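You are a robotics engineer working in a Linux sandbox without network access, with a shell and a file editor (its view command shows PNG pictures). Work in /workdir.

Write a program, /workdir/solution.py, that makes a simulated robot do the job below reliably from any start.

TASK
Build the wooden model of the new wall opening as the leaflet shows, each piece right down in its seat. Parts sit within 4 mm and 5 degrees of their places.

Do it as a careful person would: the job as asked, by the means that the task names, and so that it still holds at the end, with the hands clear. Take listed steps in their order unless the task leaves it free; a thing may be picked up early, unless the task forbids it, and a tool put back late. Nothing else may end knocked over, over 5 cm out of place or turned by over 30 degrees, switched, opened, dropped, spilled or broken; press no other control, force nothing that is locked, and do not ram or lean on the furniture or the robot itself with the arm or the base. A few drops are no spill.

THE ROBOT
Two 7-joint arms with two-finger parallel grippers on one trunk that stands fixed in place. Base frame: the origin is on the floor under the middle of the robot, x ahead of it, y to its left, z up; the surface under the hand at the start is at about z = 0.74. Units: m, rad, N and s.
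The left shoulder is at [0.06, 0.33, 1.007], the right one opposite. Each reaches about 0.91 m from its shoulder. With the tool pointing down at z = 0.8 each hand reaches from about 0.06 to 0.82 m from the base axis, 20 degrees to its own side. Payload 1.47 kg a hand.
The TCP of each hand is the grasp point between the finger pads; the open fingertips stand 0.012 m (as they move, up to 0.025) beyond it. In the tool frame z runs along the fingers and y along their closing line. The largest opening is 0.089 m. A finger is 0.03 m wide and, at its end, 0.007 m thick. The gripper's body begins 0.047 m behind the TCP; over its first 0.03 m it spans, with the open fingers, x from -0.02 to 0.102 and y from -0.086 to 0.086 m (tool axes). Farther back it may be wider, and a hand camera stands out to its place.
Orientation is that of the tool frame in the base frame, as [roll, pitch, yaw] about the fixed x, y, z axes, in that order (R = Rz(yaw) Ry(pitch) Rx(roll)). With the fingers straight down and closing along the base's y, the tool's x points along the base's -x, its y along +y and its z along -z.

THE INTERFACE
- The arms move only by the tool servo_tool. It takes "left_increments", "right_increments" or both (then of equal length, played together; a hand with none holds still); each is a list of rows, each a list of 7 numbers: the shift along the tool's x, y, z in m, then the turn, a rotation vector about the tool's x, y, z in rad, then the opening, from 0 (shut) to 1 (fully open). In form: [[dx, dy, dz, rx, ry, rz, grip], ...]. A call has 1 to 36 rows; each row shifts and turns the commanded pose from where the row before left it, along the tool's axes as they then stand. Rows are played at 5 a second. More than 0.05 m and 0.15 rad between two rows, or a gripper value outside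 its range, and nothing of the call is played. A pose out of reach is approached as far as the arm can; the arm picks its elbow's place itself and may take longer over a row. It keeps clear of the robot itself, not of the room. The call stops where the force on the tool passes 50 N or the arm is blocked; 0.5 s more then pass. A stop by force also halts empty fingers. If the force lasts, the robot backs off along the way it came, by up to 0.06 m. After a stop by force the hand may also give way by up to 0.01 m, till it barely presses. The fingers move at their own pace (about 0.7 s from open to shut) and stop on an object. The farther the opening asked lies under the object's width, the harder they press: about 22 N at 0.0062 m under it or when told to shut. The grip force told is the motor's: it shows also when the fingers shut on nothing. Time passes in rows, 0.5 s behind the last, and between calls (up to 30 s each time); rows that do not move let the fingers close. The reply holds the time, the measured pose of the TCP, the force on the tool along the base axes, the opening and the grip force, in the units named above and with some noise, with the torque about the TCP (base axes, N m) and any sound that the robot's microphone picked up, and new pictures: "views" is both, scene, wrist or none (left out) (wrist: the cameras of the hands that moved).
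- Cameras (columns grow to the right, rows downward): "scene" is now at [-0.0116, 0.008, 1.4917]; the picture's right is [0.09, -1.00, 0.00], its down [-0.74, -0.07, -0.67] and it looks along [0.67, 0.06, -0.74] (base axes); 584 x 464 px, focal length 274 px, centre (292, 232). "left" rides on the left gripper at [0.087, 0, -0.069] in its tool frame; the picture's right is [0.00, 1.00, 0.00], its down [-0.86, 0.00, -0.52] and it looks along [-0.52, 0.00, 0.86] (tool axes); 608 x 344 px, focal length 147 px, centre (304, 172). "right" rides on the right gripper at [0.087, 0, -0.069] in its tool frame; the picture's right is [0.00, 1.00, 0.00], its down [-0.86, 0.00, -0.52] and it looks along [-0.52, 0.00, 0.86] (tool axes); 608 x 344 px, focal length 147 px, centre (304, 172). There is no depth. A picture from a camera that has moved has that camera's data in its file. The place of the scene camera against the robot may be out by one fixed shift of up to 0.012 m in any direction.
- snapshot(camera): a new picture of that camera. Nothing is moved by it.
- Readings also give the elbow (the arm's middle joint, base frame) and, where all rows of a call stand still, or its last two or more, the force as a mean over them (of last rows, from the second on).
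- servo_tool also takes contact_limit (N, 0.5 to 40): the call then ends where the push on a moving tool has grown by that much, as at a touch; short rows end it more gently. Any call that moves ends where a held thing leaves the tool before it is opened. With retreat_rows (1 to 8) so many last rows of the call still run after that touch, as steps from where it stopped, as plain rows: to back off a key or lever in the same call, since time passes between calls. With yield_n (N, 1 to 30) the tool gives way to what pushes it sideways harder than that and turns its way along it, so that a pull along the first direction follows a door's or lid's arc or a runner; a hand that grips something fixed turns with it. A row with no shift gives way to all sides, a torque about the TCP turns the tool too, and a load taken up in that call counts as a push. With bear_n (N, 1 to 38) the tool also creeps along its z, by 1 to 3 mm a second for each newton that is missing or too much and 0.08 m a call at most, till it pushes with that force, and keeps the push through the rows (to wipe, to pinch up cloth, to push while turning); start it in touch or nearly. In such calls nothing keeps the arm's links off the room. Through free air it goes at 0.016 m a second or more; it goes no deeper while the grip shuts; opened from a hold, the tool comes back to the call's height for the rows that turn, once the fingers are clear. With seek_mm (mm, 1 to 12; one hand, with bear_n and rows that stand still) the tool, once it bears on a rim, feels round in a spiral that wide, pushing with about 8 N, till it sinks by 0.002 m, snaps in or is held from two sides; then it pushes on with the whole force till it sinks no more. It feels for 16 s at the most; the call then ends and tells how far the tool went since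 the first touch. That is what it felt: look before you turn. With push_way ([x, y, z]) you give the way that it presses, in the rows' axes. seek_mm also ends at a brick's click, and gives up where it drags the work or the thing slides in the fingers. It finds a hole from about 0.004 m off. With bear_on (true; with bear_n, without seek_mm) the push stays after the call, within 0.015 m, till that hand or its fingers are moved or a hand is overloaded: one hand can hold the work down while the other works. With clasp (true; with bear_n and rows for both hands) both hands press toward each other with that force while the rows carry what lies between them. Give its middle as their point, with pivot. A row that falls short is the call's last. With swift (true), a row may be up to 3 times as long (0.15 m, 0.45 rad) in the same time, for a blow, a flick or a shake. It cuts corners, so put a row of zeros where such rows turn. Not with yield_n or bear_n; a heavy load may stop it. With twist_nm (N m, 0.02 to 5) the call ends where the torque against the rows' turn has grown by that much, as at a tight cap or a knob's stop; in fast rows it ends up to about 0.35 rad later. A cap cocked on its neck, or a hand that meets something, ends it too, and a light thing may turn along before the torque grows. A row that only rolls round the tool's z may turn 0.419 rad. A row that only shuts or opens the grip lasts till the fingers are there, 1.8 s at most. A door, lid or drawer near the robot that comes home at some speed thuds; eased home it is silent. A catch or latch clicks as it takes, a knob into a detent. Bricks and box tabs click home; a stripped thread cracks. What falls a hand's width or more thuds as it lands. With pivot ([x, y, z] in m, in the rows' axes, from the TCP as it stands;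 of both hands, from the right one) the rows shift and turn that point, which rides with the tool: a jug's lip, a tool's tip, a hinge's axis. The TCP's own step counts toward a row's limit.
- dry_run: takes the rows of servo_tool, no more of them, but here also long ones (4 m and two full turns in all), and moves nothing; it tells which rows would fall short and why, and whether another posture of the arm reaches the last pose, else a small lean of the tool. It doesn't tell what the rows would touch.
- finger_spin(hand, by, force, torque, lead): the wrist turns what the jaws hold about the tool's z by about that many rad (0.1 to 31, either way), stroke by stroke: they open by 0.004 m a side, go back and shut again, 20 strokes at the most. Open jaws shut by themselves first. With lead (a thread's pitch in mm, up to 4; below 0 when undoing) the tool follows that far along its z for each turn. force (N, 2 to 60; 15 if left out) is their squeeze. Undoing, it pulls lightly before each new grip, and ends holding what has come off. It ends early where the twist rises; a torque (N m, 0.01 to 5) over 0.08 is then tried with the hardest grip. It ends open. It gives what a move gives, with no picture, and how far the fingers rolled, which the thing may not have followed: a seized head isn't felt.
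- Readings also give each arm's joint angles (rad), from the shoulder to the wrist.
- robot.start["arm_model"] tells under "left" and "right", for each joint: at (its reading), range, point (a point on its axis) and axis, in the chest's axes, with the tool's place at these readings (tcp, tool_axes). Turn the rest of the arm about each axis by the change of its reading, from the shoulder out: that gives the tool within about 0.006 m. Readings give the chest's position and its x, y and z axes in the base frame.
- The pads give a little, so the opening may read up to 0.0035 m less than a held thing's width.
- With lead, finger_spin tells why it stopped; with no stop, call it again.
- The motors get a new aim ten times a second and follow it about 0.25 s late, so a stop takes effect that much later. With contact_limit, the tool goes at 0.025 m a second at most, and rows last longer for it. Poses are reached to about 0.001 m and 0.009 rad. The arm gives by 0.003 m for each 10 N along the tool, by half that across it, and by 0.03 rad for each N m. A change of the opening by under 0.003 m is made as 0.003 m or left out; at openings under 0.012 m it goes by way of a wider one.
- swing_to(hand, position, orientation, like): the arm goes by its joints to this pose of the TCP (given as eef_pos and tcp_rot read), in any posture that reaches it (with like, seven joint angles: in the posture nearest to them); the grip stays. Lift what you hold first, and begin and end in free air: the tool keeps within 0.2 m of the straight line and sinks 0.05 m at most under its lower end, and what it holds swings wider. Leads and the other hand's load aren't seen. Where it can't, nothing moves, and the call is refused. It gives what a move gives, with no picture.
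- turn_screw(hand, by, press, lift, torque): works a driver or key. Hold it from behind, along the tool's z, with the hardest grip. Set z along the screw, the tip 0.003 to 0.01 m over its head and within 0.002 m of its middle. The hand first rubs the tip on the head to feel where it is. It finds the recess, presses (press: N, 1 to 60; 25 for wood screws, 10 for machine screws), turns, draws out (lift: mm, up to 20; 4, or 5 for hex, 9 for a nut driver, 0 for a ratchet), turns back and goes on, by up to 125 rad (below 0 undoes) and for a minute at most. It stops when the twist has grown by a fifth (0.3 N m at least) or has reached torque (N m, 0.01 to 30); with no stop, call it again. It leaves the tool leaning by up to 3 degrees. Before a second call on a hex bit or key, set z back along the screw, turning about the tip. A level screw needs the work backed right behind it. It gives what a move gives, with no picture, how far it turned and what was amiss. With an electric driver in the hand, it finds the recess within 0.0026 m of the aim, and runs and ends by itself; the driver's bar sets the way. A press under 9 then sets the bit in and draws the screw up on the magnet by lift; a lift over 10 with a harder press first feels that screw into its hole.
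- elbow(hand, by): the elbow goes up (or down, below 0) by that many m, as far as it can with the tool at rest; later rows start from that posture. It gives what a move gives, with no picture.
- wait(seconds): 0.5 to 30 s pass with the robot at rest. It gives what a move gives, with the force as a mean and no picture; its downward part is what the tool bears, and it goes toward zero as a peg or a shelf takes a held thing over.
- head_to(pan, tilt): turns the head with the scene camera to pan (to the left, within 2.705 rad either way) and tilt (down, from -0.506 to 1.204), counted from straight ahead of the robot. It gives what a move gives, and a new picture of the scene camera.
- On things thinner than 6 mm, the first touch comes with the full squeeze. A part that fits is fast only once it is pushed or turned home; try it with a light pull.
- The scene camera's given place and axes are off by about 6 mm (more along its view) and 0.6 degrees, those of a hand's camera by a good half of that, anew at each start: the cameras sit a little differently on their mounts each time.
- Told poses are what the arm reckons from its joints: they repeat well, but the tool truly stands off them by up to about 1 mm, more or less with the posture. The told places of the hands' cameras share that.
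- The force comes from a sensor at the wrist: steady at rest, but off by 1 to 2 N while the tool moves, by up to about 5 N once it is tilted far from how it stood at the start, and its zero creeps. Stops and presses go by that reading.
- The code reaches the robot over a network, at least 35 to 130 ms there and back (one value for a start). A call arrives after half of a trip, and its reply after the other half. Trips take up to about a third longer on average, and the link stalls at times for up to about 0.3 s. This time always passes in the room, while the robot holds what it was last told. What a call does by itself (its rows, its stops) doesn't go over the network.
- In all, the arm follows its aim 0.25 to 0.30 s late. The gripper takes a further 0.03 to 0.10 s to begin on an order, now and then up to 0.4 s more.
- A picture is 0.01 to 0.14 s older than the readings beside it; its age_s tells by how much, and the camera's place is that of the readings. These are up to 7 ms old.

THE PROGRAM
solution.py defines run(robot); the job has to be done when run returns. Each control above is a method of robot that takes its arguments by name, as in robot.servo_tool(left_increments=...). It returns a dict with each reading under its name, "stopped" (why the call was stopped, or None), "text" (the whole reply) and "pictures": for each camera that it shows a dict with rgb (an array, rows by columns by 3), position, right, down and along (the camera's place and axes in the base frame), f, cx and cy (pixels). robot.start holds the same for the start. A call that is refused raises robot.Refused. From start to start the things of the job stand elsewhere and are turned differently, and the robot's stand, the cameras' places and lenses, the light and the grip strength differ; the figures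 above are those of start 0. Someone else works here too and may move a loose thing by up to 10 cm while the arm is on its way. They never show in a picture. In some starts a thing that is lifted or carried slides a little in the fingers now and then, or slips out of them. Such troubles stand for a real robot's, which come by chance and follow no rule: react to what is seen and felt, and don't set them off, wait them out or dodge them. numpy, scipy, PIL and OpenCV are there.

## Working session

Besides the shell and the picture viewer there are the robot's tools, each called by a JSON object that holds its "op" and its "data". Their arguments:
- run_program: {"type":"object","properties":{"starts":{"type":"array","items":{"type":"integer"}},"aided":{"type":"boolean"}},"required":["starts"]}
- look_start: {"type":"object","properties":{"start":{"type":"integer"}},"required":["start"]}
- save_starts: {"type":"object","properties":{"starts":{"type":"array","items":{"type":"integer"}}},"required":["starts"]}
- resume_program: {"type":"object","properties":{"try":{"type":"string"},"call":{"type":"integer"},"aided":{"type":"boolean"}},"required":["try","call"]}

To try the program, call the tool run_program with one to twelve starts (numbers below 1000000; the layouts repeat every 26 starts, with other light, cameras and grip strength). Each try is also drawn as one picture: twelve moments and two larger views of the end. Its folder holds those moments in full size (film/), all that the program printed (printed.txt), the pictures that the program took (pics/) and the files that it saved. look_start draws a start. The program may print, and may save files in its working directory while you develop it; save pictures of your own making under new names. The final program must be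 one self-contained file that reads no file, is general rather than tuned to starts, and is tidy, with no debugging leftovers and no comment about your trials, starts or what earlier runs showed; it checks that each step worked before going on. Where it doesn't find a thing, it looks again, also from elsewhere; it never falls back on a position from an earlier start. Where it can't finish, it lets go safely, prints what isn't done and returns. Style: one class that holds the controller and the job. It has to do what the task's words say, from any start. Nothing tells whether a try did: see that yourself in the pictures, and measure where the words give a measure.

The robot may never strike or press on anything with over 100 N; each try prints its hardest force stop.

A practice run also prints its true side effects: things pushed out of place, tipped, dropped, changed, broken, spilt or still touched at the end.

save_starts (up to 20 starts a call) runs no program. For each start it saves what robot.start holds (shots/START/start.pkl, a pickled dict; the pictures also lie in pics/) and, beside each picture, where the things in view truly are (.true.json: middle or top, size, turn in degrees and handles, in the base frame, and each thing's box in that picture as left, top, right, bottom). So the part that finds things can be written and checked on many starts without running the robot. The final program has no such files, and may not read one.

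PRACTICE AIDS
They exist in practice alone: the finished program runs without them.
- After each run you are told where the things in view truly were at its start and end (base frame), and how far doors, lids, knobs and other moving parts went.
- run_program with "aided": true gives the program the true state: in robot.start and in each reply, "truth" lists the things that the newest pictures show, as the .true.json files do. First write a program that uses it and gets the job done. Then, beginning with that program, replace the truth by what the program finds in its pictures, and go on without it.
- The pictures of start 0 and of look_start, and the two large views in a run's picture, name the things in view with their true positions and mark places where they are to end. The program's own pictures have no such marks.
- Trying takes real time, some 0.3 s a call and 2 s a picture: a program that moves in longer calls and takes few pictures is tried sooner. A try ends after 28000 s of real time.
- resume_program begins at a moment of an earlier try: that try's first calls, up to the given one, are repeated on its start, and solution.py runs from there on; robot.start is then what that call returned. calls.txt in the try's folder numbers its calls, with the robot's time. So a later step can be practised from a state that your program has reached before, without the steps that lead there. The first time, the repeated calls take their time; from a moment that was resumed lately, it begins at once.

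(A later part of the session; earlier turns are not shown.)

```bash
cd /workdir && cat src/c_see.py
```

```text
class Builder:
    def __init__(self, robot):
        self.robot = robot
        self.state = dict(robot.start)
        self.aim = {hand: self.tool(hand) for hand in HANDS}
        self.opening = {hand: FULL_OPENING for hand in HANDS}
        chest = np.array(robot.start["chest position"])
        self.shoulder = {hand: chest + robot.start["arm_model"][hand]["point"][0] for hand in HANDS}
        self.mount = {hand: np.zeros(6) for hand in HANDS}
        self.tint = {}
        self.table = 0.74
        self.things = []
        self.count = 0
        self.seats = [Record(kind=kind, local=pose(np.array(place) * MM), piece=None) for kind, *place in STEPS]

    # ---- what is where

    def add(self, kind, local, parent=None):
        """A thing stands on the table (no parent), in another thing, or in a hand (given by its name)."""
        self.count += 1
        thing = Record(kind=kind, shape=SHAPES[kind], local=local, parent=parent, seat=None, grip=None, number=self.count)
        self.things.append(thing)
        return thing

    def anchor(self, parent):
        if parent is None:
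            return pose((0.0, 0.0, self.table))
        return self.tool(parent) if parent in HANDS else self.frame(parent)

    def frame(self, thing):
        return self.anchor(thing.parent) @ thing.local

    def attach(self, thing, parent, frame):
        thing.parent, thing.local = parent, inverse(self.anchor(parent)) @ frame

    def belongs(self, thing, group):
        """Whether a thing is one of the group or stands in one of them."""
        return any(thing is other for other in group) or (isinstance(thing.parent, Record) and self.belongs(thing.parent, group))

    def forget(self, thing):
        self.things = [other for other in self.things if not self.belongs(other, [thing])]

    def tool(self, hand):
        turn = Rotation.from_euler("xyz", self.state[hand + "_tcp_rot"])
        return pose(self.state[hand + "_eef_pos"], turn.as_matrix())

    # ---- seeing

    def view_of(self, hand, picture):
        axes = np.array([picture["right"], picture["down"], picture["along"]], float).T
        return Record(hand=hand, image=(np.asarray(picture["rgb"], np.float32) / 255) ** 2.2,
                      told=pose(picture["position"], Rotation.from_matrix(axes).as_matrix()), focal=picture["f"],
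                      middle=np.array([picture["cx"], picture["cy"]]) - 0.5,
                      error=np.zeros(6), chances={}, tool=self.tool(hand), fingers=finger_boxes(self.state[hand + "_opening"]))

    def camera(self, view):
        return view.told @ twisted(self.mount[view.hand] + view.error)

    def project(self, view, points):
        seen = apply(inverse(self.camera(view)), points)
        return seen[..., :2] / np.maximum(seen[..., 2:], 1e-3) * view.focal + view.middle, seen

    def visible(self, view, points, ignore=()):
        pixels, seen = self.project(view, points)
        height, width = view.image.shape[:2]
        result = (seen[:, 2] > 0.02) & (pixels > 3).all(1) & (pixels < (width - 4, height - 4)).all(1)
        eye = self.camera(view)[:3, 3]
        solids = [(self.frame(thing), thing.shape.boxes) for thing in self.things if not self.belongs(thing, ignore)]
        for frame, boxes in [(view.tool, view.fingers)] + solids:
            result[result] = ~blocked(points[result], eye, frame, boxes)
        return result

    def edge_terms(self, view, thing, pivot, reach):
        """Gaps (px) from a thing's edges to those in a picture, with weights and slopes by its twist and the camera's."""
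        frame = self.frame(thing)
        points = apply(frame, thing.shape.points)
        keep = self.visible(view, points)
        points, ways = points[keep], thing.shape.ways[keep] @ frame[:3, :3].T
        pixels, seen = self.project(view, points)
        along = (self.project(view, points + ways * 0.001)[0] - pixels) * 1000
        size = np.linalg.norm(along, axis=1)
        normals = along[:, ::-1] * (1, -1) / np.maximum(size, 1e-9)[:, None]
        gaps, weights = nearest_edges(view.image, pixels, normals, reach) if keep.any() else (size, size)
        pull = np.c_[normals, -(normals * seen[:, :2]).sum(1) / seen[:, 2]] * view.focal / seen[:, 2:]
        own = pull @ self.camera(view)[:3, :3].T @ frame[:3, :3]
        share = np.clip(size / reach ** 2 / 1.5, 0, 1)
        return Record(gaps=gaps, weights=weights * share, share=share,
                      by_thing=np.c_[own, np.cross(thing.shape.points[keep] - pivot, own)],
                      by_camera=-np.c_[pull, np.cross(seen, pull)])

    def fit(self, views, things, leeway, reaches=(3, 2, 1.5), pivot=(0.0, 0.0, 0.0), calibrate=False):
        """Moves things (and the cameras) till their edges lie on those in the pictures; gives the share that does."""
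        count = len(things)
        starts = [thing.local for thing in things]
        values = np.array([np.zeros(6)] * count + [self.mount[hand] for hand in HANDS] + [view.error for view in views])
        stiffness = np.ravel([leeway] * count + [MOUNT_ERROR] * 2 + [POSTURE_ERROR] * len(views)) ** -2.0
        free = slice(None) if calibrate else slice(6 * count)
        for reach in reaches:
            terms, slopes = [], []
            for (shot, view), (index, thing) in itertools.product(enumerate(views), enumerate(things)):
                terms.append(self.edge_terms(view, thing, pivot, reach))
                slope = np.zeros((len(terms[-1].gaps), len(values), 6))
                slope[:, index] = terms[-1].by_thing
                slope[:, count + HANDS.index(view.hand)] = slope[:, count + 2 + shot] = terms[-1].by_camera
                slopes.append(slope.reshape(len(slope), values.size)[:, free])
            slopes = np.concatenate(slopes)
            gaps, strength, share = (np.concatenate([vars(t)[key] for t in terms]) for key in ("gaps", "weights", "share"))
            step = np.zeros(slopes.shape[1])
            for _ in range(6):
                weights = 2.0 * strength / (1 + ((gaps - slopes @ step) / (reach / 4)) ** 2)
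                normal = slopes.T @ (slopes * weights[:, None]) + np.diag(stiffness[free])
                step = np.linalg.solve(normal, slopes.T @ (weights * gaps) - (stiffness * values.ravel())[free])
            values.ravel()[free] += step
            for thing, start, twist in zip(things, starts, values):
                thing.local = start @ pose(pivot) @ twisted(twist) @ inverse(pose(pivot))
            self.mount = dict(zip(HANDS, values[count:]))
            for view, error in zip(views, values[count + 2:]):
                view.error = error
        return float((strength * (np.abs(gaps - slopes @ step) < 0.7)).sum() / (share.sum() + 4))

    def scan(self, view, thing, changes):
        """For each change of a thing's pose, how well its edges then lie on changes of colour in a picture."""
        frame = self.frame(thing)
        keep = self.visible(view, apply(frame, thing.shape.points))
        if not keep.any():
            return np.zeros(len(changes))
        points, ways, frames = thing.shape.points[keep], thing.shape.ways[keep], frame @ changes
        pixels, ahead = (self.project(view, each @ frames[:, :3, :3].transpose(0, 2, 1) + frames[:, None, :3, 3])[0]
                         for each in (points, points + 0.001 * ways))
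        along = ahead - pixels
        normals = 0.7 * along[..., ::-1] * (1, -1) / np.maximum(np.linalg.norm(along, axis=2, keepdims=True), 1e-9)
        first, second = sample(view.image, pixels + normals), sample(view.image, pixels - normals)
        contrast = np.linalg.norm(first - second, axis=2) / (np.linalg.norm(first + second, axis=2) / 2 + 0.03)
        direction = np.abs(ways).argmax(1)
        weights = np.clip(np.linalg.norm(along[0], axis=1) * 250, 0, 1) / np.sqrt(np.bincount(direction)[direction])
        return np.tanh(contrast / 0.4) @ weights / weights.sum()

    def chance(self, view, paint):
        """Picture of how likely each pixel shows a paint; the table's colour is the yardstick."""
        if not view.chances:
            ground = np.array(list(itertools.product(np.arange(0.22, 0.92, 0.012), np.arange(-0.42, 0.52, 0.012), [self.table])))
            keep = self.visible(view, ground)
            tones = sample(np.log(view.image + 0.003), self.project(view, ground[keep] if keep.any() else ground)[0][None])[0]
            hues = tones[:, ::2] - tones[:, 1:2]
            tint = self.tint.get(view.hand)
            brown = (hues > (0.15, -0.65)).all(1) if tint is None else (np.abs(hues - tint[::2] + tint[1]) < 0.12).all(1)
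            view.tint = np.median(tones[brown] if brown.sum() > 20 else tones if tint is None else [tint], axis=0)
            view.tone = np.log(view.image + 0.003) - view.tint
        if paint not in view.chances:
            view.chances[paint] = paint_chance(view.tone, paint)
        return view.chances[paint]

    def paint_match(self, views, thing):
        """How much of a thing shows its paint, and how many of its spots are in sight."""
        spots = apply(self.frame(thing), thing.shape.spots)
        found = []
        for view in views:
            keep = self.visible(view, spots)
            for paint in set(thing.shape.paints[keep]):
                pixels = self.project(view, spots[keep & (thing.shape.paints == paint)])[0]
                found += list(sample(self.chance(view, paint), pixels[None])[0])
        return sum(found) / (len(found) + 2), len(found)

    def plan_view(self, views, paint, height, xs, ys, ignore=(), unseen=0.0):
        """Map of a paint as if it all lay at that height, with known things and the fingers left out."""
        points = np.stack([*np.meshgrid(xs, ys), np.full((len(ys), len(xs)), self.table + height)], axis=-1)
        coarse = cv2.resize(points, (len(xs) // 3, len(ys) // 3))
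        weights = np.full(points.shape[:2], 1e-3)
        total = unseen * weights
        for view in views:
            eye = self.camera(view)[:3, 3]
            if eye[2] > self.table + height + 0.03:
                behind = eye + (coarse - eye) * (eye[2] - self.table) / (eye[2] - self.table - height)
                free = self.visible(view, behind.reshape(-1, 3), ignore).reshape(coarse.shape[:2])
                pixels, seen = self.project(view, points)
                weight = (cv2.resize(free.astype(np.float32), (len(xs), len(ys))) > 0.8) / (seen ** 2).sum(-1) ** 2
                total += weight * sample(self.chance(view, paint), pixels.clip(-9, 9999))
                weights += weight
        return (total / weights).astype(np.float32)

    def candidates(self, views, thing, area, yaws):
        """The few poses on the table, within the area, that match a thing's pattern best."""
        pattern = PATTERNS[thing.kind]
        size = max(np.abs(rectangle).max() for _, _, parts in pattern for rectangle, _ in parts) * MM
        pitch = float(np.clip(size / 40, 0.003, 0.005))
        xs, ys = np.arange(area[0] - size, area[1] + size, pitch), np.arange(area[2] - size, area[3] + size, pitch)
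        maps = [self.plan_view(views, paint, height * MM, xs, ys, [thing]) for paint, height, _ in pattern]
        best, best_yaw = np.full(maps[0].shape, -1.0), np.zeros(maps[0].shape)
        for yaw in yaws:
            score = sum(cv2.filter2D(plan, -1, stencil(layer[2], yaw, pitch), borderType=cv2.BORDER_CONSTANT)
                        for plan, layer in zip(maps, pattern))
            best_yaw[score > best] = yaw
            best = np.maximum(best, score)
        best[:, (xs < area[0]) | (xs > area[1])] = best[(ys < area[2]) | (ys > area[3])] = -1.0
        result = []
        while len(result) < 3 and best.max() > 0.2:
            row, column = np.unravel_index(best.argmax(), best.shape)
            result.append(flat_pose(xs[column], ys[row], 0.0, best_yaw[row, column]))
            cv2.circle(best, (int(column), int(row)), round(0.03 / pitch), -1.0, -1)
        return result

    def settle(self, views, thing, reaches=(5, 4, 3, 2, 1.5)):
        """Fits a thing that stands on the table, and tells how well the pictures bear it out (0 to 1)."""
        support = self.fit(views, [thing], ON_TABLE, reaches)
        if thing.kind == "leaflet":
            return support
        studs = [other for other in self.of_kind("long", "jack") if other.parent is thing and thing.kind == "rack"]
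        paint = [self.paint_match(views, part) for part in [thing] + studs]
        return support * math.sqrt(min(1.0, np.mean([match for match, count in paint if count] or [0.0]) / 0.7))

    def search(self, views, thing, near=False, least=0.6):
        """Puts a thing where the pictures show it, near its last place or anywhere; tells whether they do."""
        last, area = thing.local, BENCH
        yaws, flips = np.arange(0, math.pi * (1 + (len(PATTERNS[thing.kind]) > 1)), 0.05), [np.eye(4)]
        if near:
            area, yaws = np.repeat(last[:2, 3], 2) + (-0.14, 0.14, -0.14, 0.14), yaw_of(last) + np.arange(-0.8, 0.81, 0.05)
        elif thing.kind in ("base", "rack", "plate"):
            flips.append(flat_pose(0, sum(PATTERNS[thing.kind][0][2][0][0][2:]) * MM, 0, math.pi))
        best, best_quality = last, least
        for local, flip in itertools.product(self.candidates(views, thing, area, yaws), flips):
            thing.local = local @ flip
            quality = self.settle(views, thing)
            if quality > best_quality:
                best, best_quality = thing.local, quality
        thing.local = best
        self.note("search", thing.kind, best_quality, best[:2, 3])
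        return best_quality > least

    def discover(self, views, kind, least=0.6):
        """Adds a thing of that kind if the pictures show one that isn't known yet."""
        thing = self.add(kind, flat_pose(0.0, 0.0, -1.0))
        if kind == "leaflet":
            self.add("board", BOARD, thing)
        if kind == "rack":
            for stud, x, y in RACK_SLOTS:
                self.add(stud, pose((x * MM, y * MM, RACK_DEPTH)), thing)
        if self.search(views, thing, least=least):
            return thing
        self.forget(thing)
        return None

    def note(self, *words):
        pass

    def of_kind(self, *kinds):
        return [thing for thing in self.things if thing.kind in kinds]

    def look(self, hand):
        self.move(hand, self.aim[hand], views="wrist")
        return self.view_of(hand, self.state["pictures"][hand])
```

```bash
cd /workdir && cat src/d_move.py src/e_plan.py
```

```text
    # ---- moving

    def call(self, control, **arguments):
        reply = getattr(self.robot, control)(**arguments)
        self.state.update(reply)
        return reply

    def held(self, hand):
        return next((thing for thing in self.things if thing.parent == hand), None)

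    def force(self, hand):
        return np.array(self.state[hand + "_wrist_force"], float)

    def bearing(self, hand, position):
        return math.atan2(position[1] - self.shoulder[hand][1], position[0] - self.shoulder[hand][0])

    def posture(self, hand, tool):
        """The arm behind a tool pose with its elbow up: its stretch, two wrist angles and balls along the forearm."""
        axis, shoulder = tool[:3, 2], self.shoulder[hand]
        out = tool[:3, 3] - 0.247 * axis - shoulder
        radial = out - (out @ axis) * axis
        radial /= np.linalg.norm(radial)
        wrist = out - 0.076 * radial
        stretch = float(np.linalg.norm(wrist))
        slope = math.acos(min(1.0, (0.035 + stretch ** 2) / (0.7024 * stretch))) - math.asin(wrist[2] / stretch) + 0.222
        x, y = wrist[:2] / np.linalg.norm(wrist[:2])
        forearm = np.array([(x * math.cos(slope), y * math.cos(slope), -math.sin(slope)), (-y, x, 0.0)])
        return Record(stretch=stretch, spin=math.atan2(radial @ tool[:3, 1], radial @ tool[:3, 0]),
                      bend=math.atan2(forearm[0] @ radial, forearm[0] @ axis),
                      balls=np.c_[shoulder + wrist + FOREARM[:, :2] @ forearm, FOREARM[:, 2]])

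    def strain(self, hand, tool):
        """How awkward a tool pose is for an arm; infinite where it is out of reach."""
        arm = self.posture(hand, tool)
        if not 0.19 < arm.stretch < 0.64 or abs(arm.spin) > 2.5 or tool[1, 3] * SIDE[hand] < -0.26:
            return math.inf
        return 2000 * max(0.0, arm.stretch - 0.6) ** 2 + 0.08 * arm.spin ** 2 + 3 * max(0.0, 0.13 - arm.bend)

    def solids(self, placed_boxes):
        backs = np.array([inverse(frame) for frame, boxes in placed_boxes for _ in boxes]).reshape(-1, 4, 4)
        boxes = np.array([box for _, boxes in placed_boxes for box in boxes]).reshape(-1, 2, 3)
        return Record(turns=backs[:, :3, :3].reshape(-1, 3).T, shifts=backs[:, :3, 3] - boxes.mean(1), halves=(boxes[:, 1] - boxes[:, 0]) / 2)

    def obstacles(self, ignore=()):
        return self.solids([(self.frame(thing), thing.shape.boxes) for thing in self.things
                            if not self.belongs(thing, ignore) and thing.parent not in HANDS])

    def gaps(self, balls, obstacles):
        """Distance from each ball to the nearest obstacle."""
        inside = np.abs((balls[:, :3] @ obstacles.turns).reshape(len(balls), -1, 3) + obstacles.shifts) - obstacles.halves
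        return np.sqrt((np.maximum(inside, 0) ** 2).sum(2).min(1, initial=1.0)) - balls[:, 3]

    def placed(self, hand, tools, balls):
        """Balls that ride with the tool, and those of the forearm, at each of these tool poses."""
        return np.concatenate([np.c_[apply(tool, balls[:, :3]), balls[:, 3]] for tool in tools]
                              + [self.posture(hand, tool).balls for tool in tools])

    def clearance(self, hand, tools, balls, obstacles, table=True):
        placed = self.placed(hand, tools, balls)
        floor = (placed[:, 2] - placed[:, 3]).min() - self.table if table else math.inf
        return min(float(self.gaps(placed, obstacles).min()), floor)

    def load_balls(self, hand):
        piece = self.held(hand)
        if piece is None:
            return hand_balls(self.opening[hand])
        own = np.c_[apply(piece.local, piece.shape.balls[:, :3]), piece.shape.balls[:, 3]]
        return np.concatenate([hand_balls(self.state[hand + "_opening"]), own])

    def between(self, hand, start, end, step, wrist=0.0):
        """Poses on the straight way between two, spinning the way that the last joint allows."""
        lean0, spin0 = lean_and_spin(start)
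        lean1, spin1 = lean_and_spin(end)
        middle = self.bearing(hand, start[:3, 3]) + SIDE[hand] * wrist
        spin0 = middle + wrap(spin0 - middle)
        middle = self.bearing(hand, end[:3, 3])
        spin1 = spin0 + wrap(spin1 - spin0) if angle_between(start, end) < 0.2 else middle + wrap(spin1 - middle)
        angle = np.linalg.norm(lean1 - lean0) + abs(spin1 - spin0)
        count = max(1, math.ceil(max(distance(start, end) / step, angle / min(0.147, 5 * step)) - 1e-6))
        result = []
        for share in np.arange(1, count + 1) / count:
            turn = rotation(lean0 + share * (lean1 - lean0)) @ rotation((0, 0, spin0 + share * (spin1 - spin0)))
            result.append(pose(start[:3, 3] + share * (end[:3, 3] - start[:3, 3]), turn @ FINGERS_DOWN))
        return result

    def path(self, hand, targets, step):
        poses, wrist = [self.aim[hand]], self.state[hand + "_joint angles"][6]
        for target in targets:
            poses += self.between(hand, poses[-1], target, step, wrist)
            wrist = 0.0
        return poses

    def move(self, hand, *targets, step=0.048, opening=None, **options):
        """Goes straight through the targets; gives why it was stopped, or None."""
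        if opening is not None:
            self.opening[hand] = opening
        poses = self.path(hand, targets, step)
        grip = min(1.0, self.opening[hand] / FULL_OPENING)
        changes = [inverse(before) @ after for before, after in zip(poses, poses[1:])]
        rows = [[*map(float, change[:3, 3]), *map(float, rotvec(change[:3, :3])), grip] for change in changes]
        for first in range(0, len(rows), 36):
            stopped = self.call("servo_tool", **{hand + "_increments": rows[first:first + 36]}, **options)["stopped"]
            self.aim[hand] = poses[min(first + 36, len(rows))]
            if not stopped and (distance(self.aim[hand], self.tool(hand)) > 0.012 or angle_between(self.aim[hand], self.tool(hand)) > 0.08):
                stopped = "the arm fell short"
            if stopped:
                self.aim[hand] = self.tool(hand)
                return stopped
        return None

    def set_fingers(self, hand, opening):
        self.move(hand, self.aim[hand], opening=opening)

    def within_reach(self, hand, tool, height):
        tool = raised(tool, height - tool[2, 3])
        bearing = self.bearing(hand, tool[:3, 3])
        for _ in range(30):
            if self.posture(hand, tool).stretch < 0.62:
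                break
            tool = shifted(tool, (-0.01 * math.cos(bearing), -0.01 * math.sin(bearing), 0.0))
        return tool

    def routes(self, hand, start, goal):
        """Ways to the goal as lists of poses, the plain ones first."""
        yield [goal]
        top = max(start[2, 3], goal[2, 3])
        for height in top + np.array([0.0, 0.04, 0.08, 0.13, 0.19, 0.26, 0.33]):
            yield [self.within_reach(hand, start, height), self.within_reach(hand, goal, height), goal]
        chance = np.random.default_rng(0)
        for _ in range(150):
            height = top + chance.uniform(0.0, 0.3)
            ends = []
            for end in (start, goal):
                side = shifted(end, chance.uniform((-0.15, -0.12, 0.0), (0.04, 0.12, 0.0)))
                ends.append([self.within_reach(hand, side, end[2, 3] + chance.uniform(0, 1) ** 2 * (height - end[2, 3])),
                             self.within_reach(hand, side, height)])
            yield ends[0] + ends[1][::-1] + [goal]

    def best_route(self, hand, goal):
        start, balls, obstacles = self.aim[hand], self.load_balls(hand), self.obstacles()
        spare = [self.clearance(hand, [end], balls, obstacles) for end in (start, goal)]
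        best, best_margin = None, -math.inf
        for route in self.routes(hand, start, goal):
            margin = math.inf
            for tool in self.path(hand, route, 0.015)[1:]:
                wanted = min(0.028, *(room - 0.002 + 0.2 * distance(tool, end) for room, end in zip(spare, (start, goal))))
                stretch = self.posture(hand, tool).stretch
                margin = min(margin, self.clearance(hand, [tool], balls, obstacles) - wanted, 0.645 - stretch, stretch - 0.17)
                if margin <= best_margin:
                    break
            if margin > best_margin:
                best, best_margin = route, margin
            if best_margin >= 0:
                break
        self.note("route", len(best), round(best_margin, 3))
        if best_margin < -0.018:
            raise Trouble("no free way for the %s hand" % hand)
        return best

    def travel(self, hand, goal):
        """Goes to the goal through free air."""
        stopped = self.move(hand, *self.best_route(hand, goal))
        if stopped:
            raise Trouble("the %s hand was stopped on its way: %s" % (hand, stopped))

    def straighten(self, hand, goal):
        """The elbow drifts sideways as the arm works; high over the goal, it is swung back up."""
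        if abs(self.state[hand + "_joint angles"][2]) < 0.25:
            return
        high = self.within_reach(hand, goal, CRUISE + max(0.0, self.load_depth(hand, goal)))
        self.travel(hand, high)
        angles = self.state[hand + "_joint angles"]
        like = [-SIDE[hand] * self.bearing(hand, high[:3, 3]), 0.3, 0.0, angles[3], 0.0, angles[5], 0.0]
        try:
            self.call("swing_to", hand=hand, position=high[:3, 3].tolist(), like=like,
                      orientation=Rotation.from_matrix(high[:3, :3]).as_euler("xyz").tolist())
        except self.robot.Refused:
            return
        self.aim[hand] = self.tool(hand)

    def load_depth(self, hand, tool):
        """How far what a hand holds hangs below its fingertips."""
        return tool[2, 3] - 0.025 - apply(tool, self.load_balls(hand)[:, :3])[:, 2].min()

    def park(self, hand):
        goal = tool_pose((0.30, 0.54 * SIDE[hand], 1.14), 0.3 * SIDE[hand], 0.2)
        if distance(self.aim[hand], goal) > 0.02:
            self.travel(hand, goal)

    def use(self, hand):
        self.park(HANDS[1 - HANDS.index(hand)])

    def steer(self, hand, target, points, tolerance=0.0006):
        """Nudges the tool till these points, given in its frame, are where the target pose has them."""
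        middle = pose(points.mean(0))
        for _ in range(4):
            miss = apply(target, points) - apply(self.tool(hand), points)
            self.note("steer", (miss * 1000).round(1).tolist())
            if np.abs(miss[:, :2]).max() < tolerance and np.abs(miss[:, 2]).max() < 0.002:
                break
            error = inverse(self.tool(hand) @ middle) @ target @ middle
            nudge = twisted(np.r_[0.8 * error[:3, 3], 0.6 * rotvec(error[:3, :3])])
            if self.move(hand, self.aim[hand] @ middle @ nudge @ inverse(middle), step=0.01):
                raise Trouble("the %s hand was stopped while lining up" % hand)

    # ---- planning

    def seat_frame(self, seat):
        return self.frame(self.base) @ seat.local

    def seat_frames(self, seat):
        frame = self.seat_frame(seat)
        return [frame] if seat.kind == "plate" else [frame, frame @ HALF_TURN]

    def loose(self):
        return [thing for thing in self.of_kind(*SPECS) if thing.parent is None]

    def spare(self, kind):
        return [piece for piece in self.of_kind(kind) if piece.seat is None]

    def stance_cost(self, hand, tool, heights, opening, obstacles):
        """What it costs to come straight down on a tool pose from these heights."""
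        tools = [raised(tool, height) for height in heights]
        cost = max(self.strain(hand, each) for each in tools)
        if cost < math.inf:
            room = self.clearance(hand, tools, hand_balls(opening), obstacles, table=False)
            cost += math.inf if room < 0.002 else 100 * max(0.0, 0.012 - room)
        return cost

    def pick_pose(self, piece, grip):
        return self.frame(piece) @ grip.swing @ grip.tool

    def pick_cost(self, hand, piece, grip, obstacles):
        tool = self.pick_pose(piece, grip)
        cost = self.stance_cost(hand, tool, (0.0, 0.025, 0.05), grip.opening, obstacles)
        if cost < math.inf and piece.parent is None:
            body = piece.shape.balls
            swung = np.c_[apply(self.frame(piece) @ grip.swing, body[:, :3]), body[:, 3]]
            way_in = [self.within_reach(hand, tool, tool[2, 3] + height) for height in (0.1, 0.15, 0.2, 0.26)]
            cost += 150 * max(0.0, 0.015 - self.clearance(hand, way_in, hand_balls(grip.opening), obstacles))
            cost += math.inf if abs(yaw_of(grip.swing)) > 0.1 and self.gaps(swung, obstacles).min() < 0.008 else 0.0
        return cost

    def place_cost(self, hand, kind, tool, width, obstacles):
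        return self.stance_cost(hand, tool, (0.0, 0.025, SPECS[kind].depth + 0.025), width + PLACE_GAP, obstacles)

    def best_transfer(self, piece, goals, far=False, pick=True):
        """The cheapest hand and grip to take a piece (if pick) and bring it to one of the goal frames (if any)."""
        obstacles, best = self.obstacles([piece]), Record(cost=math.inf)
        for grip in grips_for(piece.kind, far):
            if grip.cost > best.cost:
                break
            for hand in HANDS:
                cost = grip.cost + (self.pick_cost(hand, piece, grip, obstacles) if pick else 0.0)
                for goal in goals or [None]:
                    total = cost
                    if goal is not None and cost < best.cost:
                        total += self.place_cost(hand, piece.kind, goal @ grip.tool, grip.width, obstacles)
                    if total < best.cost:
                        best = Record(cost=total, hand=hand, piece=piece, grip=grip, goal=goal)
        return best

    def plan_for(self, seat):
        """The best piece and grip for a seat. A piece that can't go there in one move is first to be laid elsewhere."""
        plans = [self.best_transfer(piece, self.seat_frames(seat)) for piece in self.spare(seat.kind)] + [Record(cost=math.inf)]
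        if min(plan.cost for plan in plans) > DETOUR and seat.kind not in STUDS:
            for piece in self.spare(seat.kind):
                cost = self.best_transfer(piece, [], far=True).cost + self.best_transfer(piece, self.seat_frames(seat), pick=False).cost
                plans.append(Record(cost=DETOUR + cost, piece=piece, goal=None))
        return min(plans, key=lambda plan: plan.cost)

    def rehearse(self, stand, cleared=()):
        """Thinks the build through with the model at that stand: its cost, and the pieces to fetch beforehand."""
        kept = [(thing, thing.parent, thing.local, thing.seat) for thing in self.things]
        self.base.local = stand
        for piece in cleared:
            piece.local = raised(piece.local, -2.0)
        cost, fetch = 0.0, []
        for seat in self.seats:
            if seat.piece is None:
                piece = next((piece for piece in cleared if piece.kind == seat.kind and piece.seat is None), None)
                plan = self.best_transfer(piece, self.seat_frames(seat), pick=False) if piece else self.plan_for(seat)
                cost += min(plan.cost, HOPELESS)
                if plan.cost < math.inf:
                    fetch += [plan.piece] * (plan.goal is None)
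                    plan.piece.parent, plan.piece.local, plan.piece.seat = self.base, seat.local, seat
        for thing, *state in kept:
            thing.parent, thing.local, thing.seat = state
        return cost, fetch

    def footprint(self, thing):
        return apply(self.frame(thing), thing.shape.points)[:, :2]

    def room_along(self, way, points):
        """For each shift of the model on its way, how far its floor stays from these points on the table."""
        offsets = (points - self.base.local[:2, 3] - way[:, None, :2]) @ self.base.local[:2, :2]
        return np.linalg.norm(np.maximum(np.abs(offsets) - self.base.shape.high[:2], 0.0), axis=2).min(1)

    def ways_to(self, shift):
        """The straight way for the model and those round a corner, as shifts a short step apart."""
        for corner in (shift / 2, shift * (1, 0, 0), shift * (1, 0.5, 0), shift * (0, 1, 0)):
            legs = [np.linspace(start, end, 2 + int(np.linalg.norm(end - start) / 0.025))
                    for start, end in ((np.zeros(3), corner), (corner, shift))]
            yield np.concatenate([legs[0], legs[1][1:]])

    def approaches(self, piece):
        """The cheapest picks of a piece if the model were not there, each with the balls that the arm then fills."""
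        obstacles, result = self.obstacles([piece, self.base]), []
        for grip, hand in itertools.product(grips_for(piece.kind, True), HANDS):
            cost = grip.cost + self.pick_cost(hand, piece, grip, obstacles)
            if cost < math.inf:
                tool = self.pick_pose(piece, grip)
                tools = [self.within_reach(hand, tool, tool[2, 3] + height) for height in (0.0, 0.07, 0.15, 0.23)]
                result.append((cost, self.placed(hand, tools, hand_balls(grip.opening)[::3])))
        return sorted(result, key=lambda entry: entry[0])[:25]

    def awkwardness(self, stand, approaches):
        """A quick guess at how hard the build is with the model at that stand."""
        frame, cost = self.anchor(None) @ stand, 0.0
        nearer = min(HANDS, key=lambda hand: abs(self.shoulder[hand][1] - self.rack.local[1, 3]))
        for seat in self.seats:
            tools = [raised(frame @ seat.local @ grip.tool, SPECS[seat.kind].depth + 0.025) for grip in grips_for(seat.kind, False)[:6]]
            stretches = [self.posture(hand, tool).stretch for hand in ([nearer] if seat.kind in STUDS else HANDS) for tool in tools]
            cost += 30 * max(0.0, min(stretches) - 0.58) * (seat.piece is None)
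        model = self.solids([(frame, self.base.shape.boxes)])
        for picks in approaches:
            cost += min([HOPELESS] + [price + 300 * max(0.0, 0.02 - self.gaps(balls, model).min()) for price, balls in picks])
        return cost

    def choose_stand(self):
        """A way to slide the model so that every piece is easily reached, with the pieces that lie in that way."""
        here = self.base.local
        best = Record(cost=self.rehearse(here)[0], way=None, cleared=[])
        reach = [(piece, self.best_transfer(piece, [], far=True).cost) for piece in self.loose()]
        hard = [piece for piece, cost in reach if cost > 1.5]
        self.note("stand here", best.cost, len(hard))
        if best.cost < 12 and not hard:
            return best
        approaches = [self.approaches(piece) for piece in hard]
        fixed = np.concatenate([self.clutter] + [self.footprint(thing) for thing in self.of_kind("rack", "leaflet")])
        options = []
        for x, y in itertools.product(np.arange(0.35, 0.71, 0.035), np.arange(-0.245, 0.25, 0.035)):
            shift, choices = np.r_[(x, y) - here[:2, 3], 0.0], []
            for way in self.ways_to(shift) if np.linalg.norm(shift) > 0.04 else ():
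                lengths = np.r_[0.0, np.cumsum(np.linalg.norm(np.diff(way, axis=0), axis=1))]
                room = self.room_along(way, fixed)
                if (room >= np.minimum(0.025, room[0] - 0.003 + 0.1 * lengths)).all():
                    rooms = [self.room_along(way, self.footprint(piece)) for piece, _ in reach]
                    cleared = [entry for entry, room in zip(reach, rooms) if room[1:].min() < min(0.02, room[0]) or room[-1] < 0.03]
                    effort = DETOUR + 10 * lengths[-1] + sum(DETOUR + cost for _, cost in cleared)
                    choices.append(Record(way=way, cleared=[piece for piece, _ in cleared], effort=effort))
            option = min(choices, key=lambda each: each.effort, default=None)
            if option and option.effort < best.cost:
                option.guess = option.effort + self.awkwardness(shifted(here, shift), approaches)
                options.append(option)
        for option in sorted(options, key=lambda each: each.guess)[:6]:
            option.cost = option.effort + self.rehearse(shifted(here, option.way[-1]), option.cleared)[0]
            self.note("stand", (here[:3, 3] + option.way[-1])[:2], len(option.cleared), option.guess, option.cost)
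            if option.cost < best.cost:
                best = option
        return best

    def bare_places(self, piece, way=None):
        """Frames on the table where a piece may be laid, clear of the model's way, the handiest first."""
        obstacles, places = self.obstacles([piece]), []
        for x, y, yaw in itertools.product(np.arange(0.27, 0.62, 0.04), np.arange(-0.48, 0.52, 0.04), np.arange(4) * math.pi / 4):
            frame = flat_pose(x, y, self.table, yaw)
            points = apply(frame, piece.shape.balls[:, :3])
            room = self.gaps(np.c_[points, piece.shape.balls[:, 3]], obstacles).min()
            if way is not None:
                room = min(room, self.room_along(way, points[:, :2]).min() - 0.02)
            if room > 0.035 and np.linalg.norm(points[::3, None, :2] - self.clutter, axis=2).min() > 0.04:
                span = min(abs(np.linalg.norm(frame[:2, 3] - self.shoulder[hand][:2]) - 0.42) for hand in HANDS)
                places.append((3 * span + 10 * max(0.0, 0.09 - room) + 0.5 * distance(frame, self.frame(piece)), frame))
        return [frame for _, frame in sorted(places, key=lambda place: place[0])[:80]]

    def plan_stowing(self, piece, way=None):
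        """A transfer of a piece to a bare place on the table from which it is easily taken."""
        easiest = self.best_transfer(piece, [], far=True).cost
        if easiest == math.inf:
            raise Trouble("the %s is out of reach" % piece.kind)
        seat = next(seat for seat in self.seats if seat.kind == piece.kind and seat.piece is None)
        parent, here, stand = piece.parent, piece.local, self.base.local
        plans = [Record(cost=math.inf)]
        for frame in self.bare_places(piece, way):
            self.attach(piece, None, frame)
            self.base.local = stand if way is None else shifted(stand, way[-1])
            onward = self.best_transfer(piece, self.seat_frames(seat)).cost - self.best_transfer(piece, self.seat_frames(seat), pick=False).cost
            piece.parent, piece.local, self.base.local = parent, here, stand
            if onward < DETOUR - 1:
                plans.append(self.best_transfer(piece, [frame, frame @ HALF_TURN], far=True))
                plans[-1].cost += onward
                if plans[-1].cost < easiest + 0.7 or len(plans) > 12:
                    break
        best = min(plans, key=lambda plan: plan.cost)
        if best.cost == math.inf:
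            raise Trouble("no room on the table for the %s" % piece.kind)
        return best

    def plan_pull(self, way):
        """A grip on the wall's top from which a hand can pull the model along its way, or the first part of it."""
        frame, best = self.frame(self.base), Record(cost=math.inf)
        obstacles = self.solids([(self.frame(thing), thing.shape.boxes) for thing in self.things if thing is not self.base])
        rolls = (0.0, 0.15, 0.3, 0.45) if way[1] @ frame[:3, 1] < 0 else (0.0,)
        for along, flip, tilt, roll in itertools.product(np.linspace(-0.14, 0.14, 9), (0, 1), (0.0, 0.2, 0.4, 0.6), rolls):
            place = (along, 0.069, 0.238 - (0.005 if roll else 0.018))
            tool = frame @ tool_pose(place, flip * math.pi, tilt, roll * (1 - 2 * flip))
            for hand, stroke in itertools.product(HANDS, [way[:4]] if roll or abs(along) > 0.08 else [way, way[:len(way) // 2 + 1]]):
                cost = 100 * along ** 2 + tilt + 6 * roll + 2 * (len(stroke) < len(way))
                if cost < best.cost:
                    cost += self.stance_cost(hand, tool, (0.0, 0.03, 0.065), 0.06, obstacles)
                if cost < best.cost:
                    cost += max(self.stance_cost(hand, shifted(tool, shift), (0.0, 0.065), 0.06, obstacles) for shift in stroke[::-2])
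                if cost < best.cost:
                    best = Record(cost=cost, hand=hand, grip=inverse(frame) @ tool, stroke=stroke, roll=roll)
        if best.cost == math.inf:
            raise Trouble("the model is out of reach")
        return best
```

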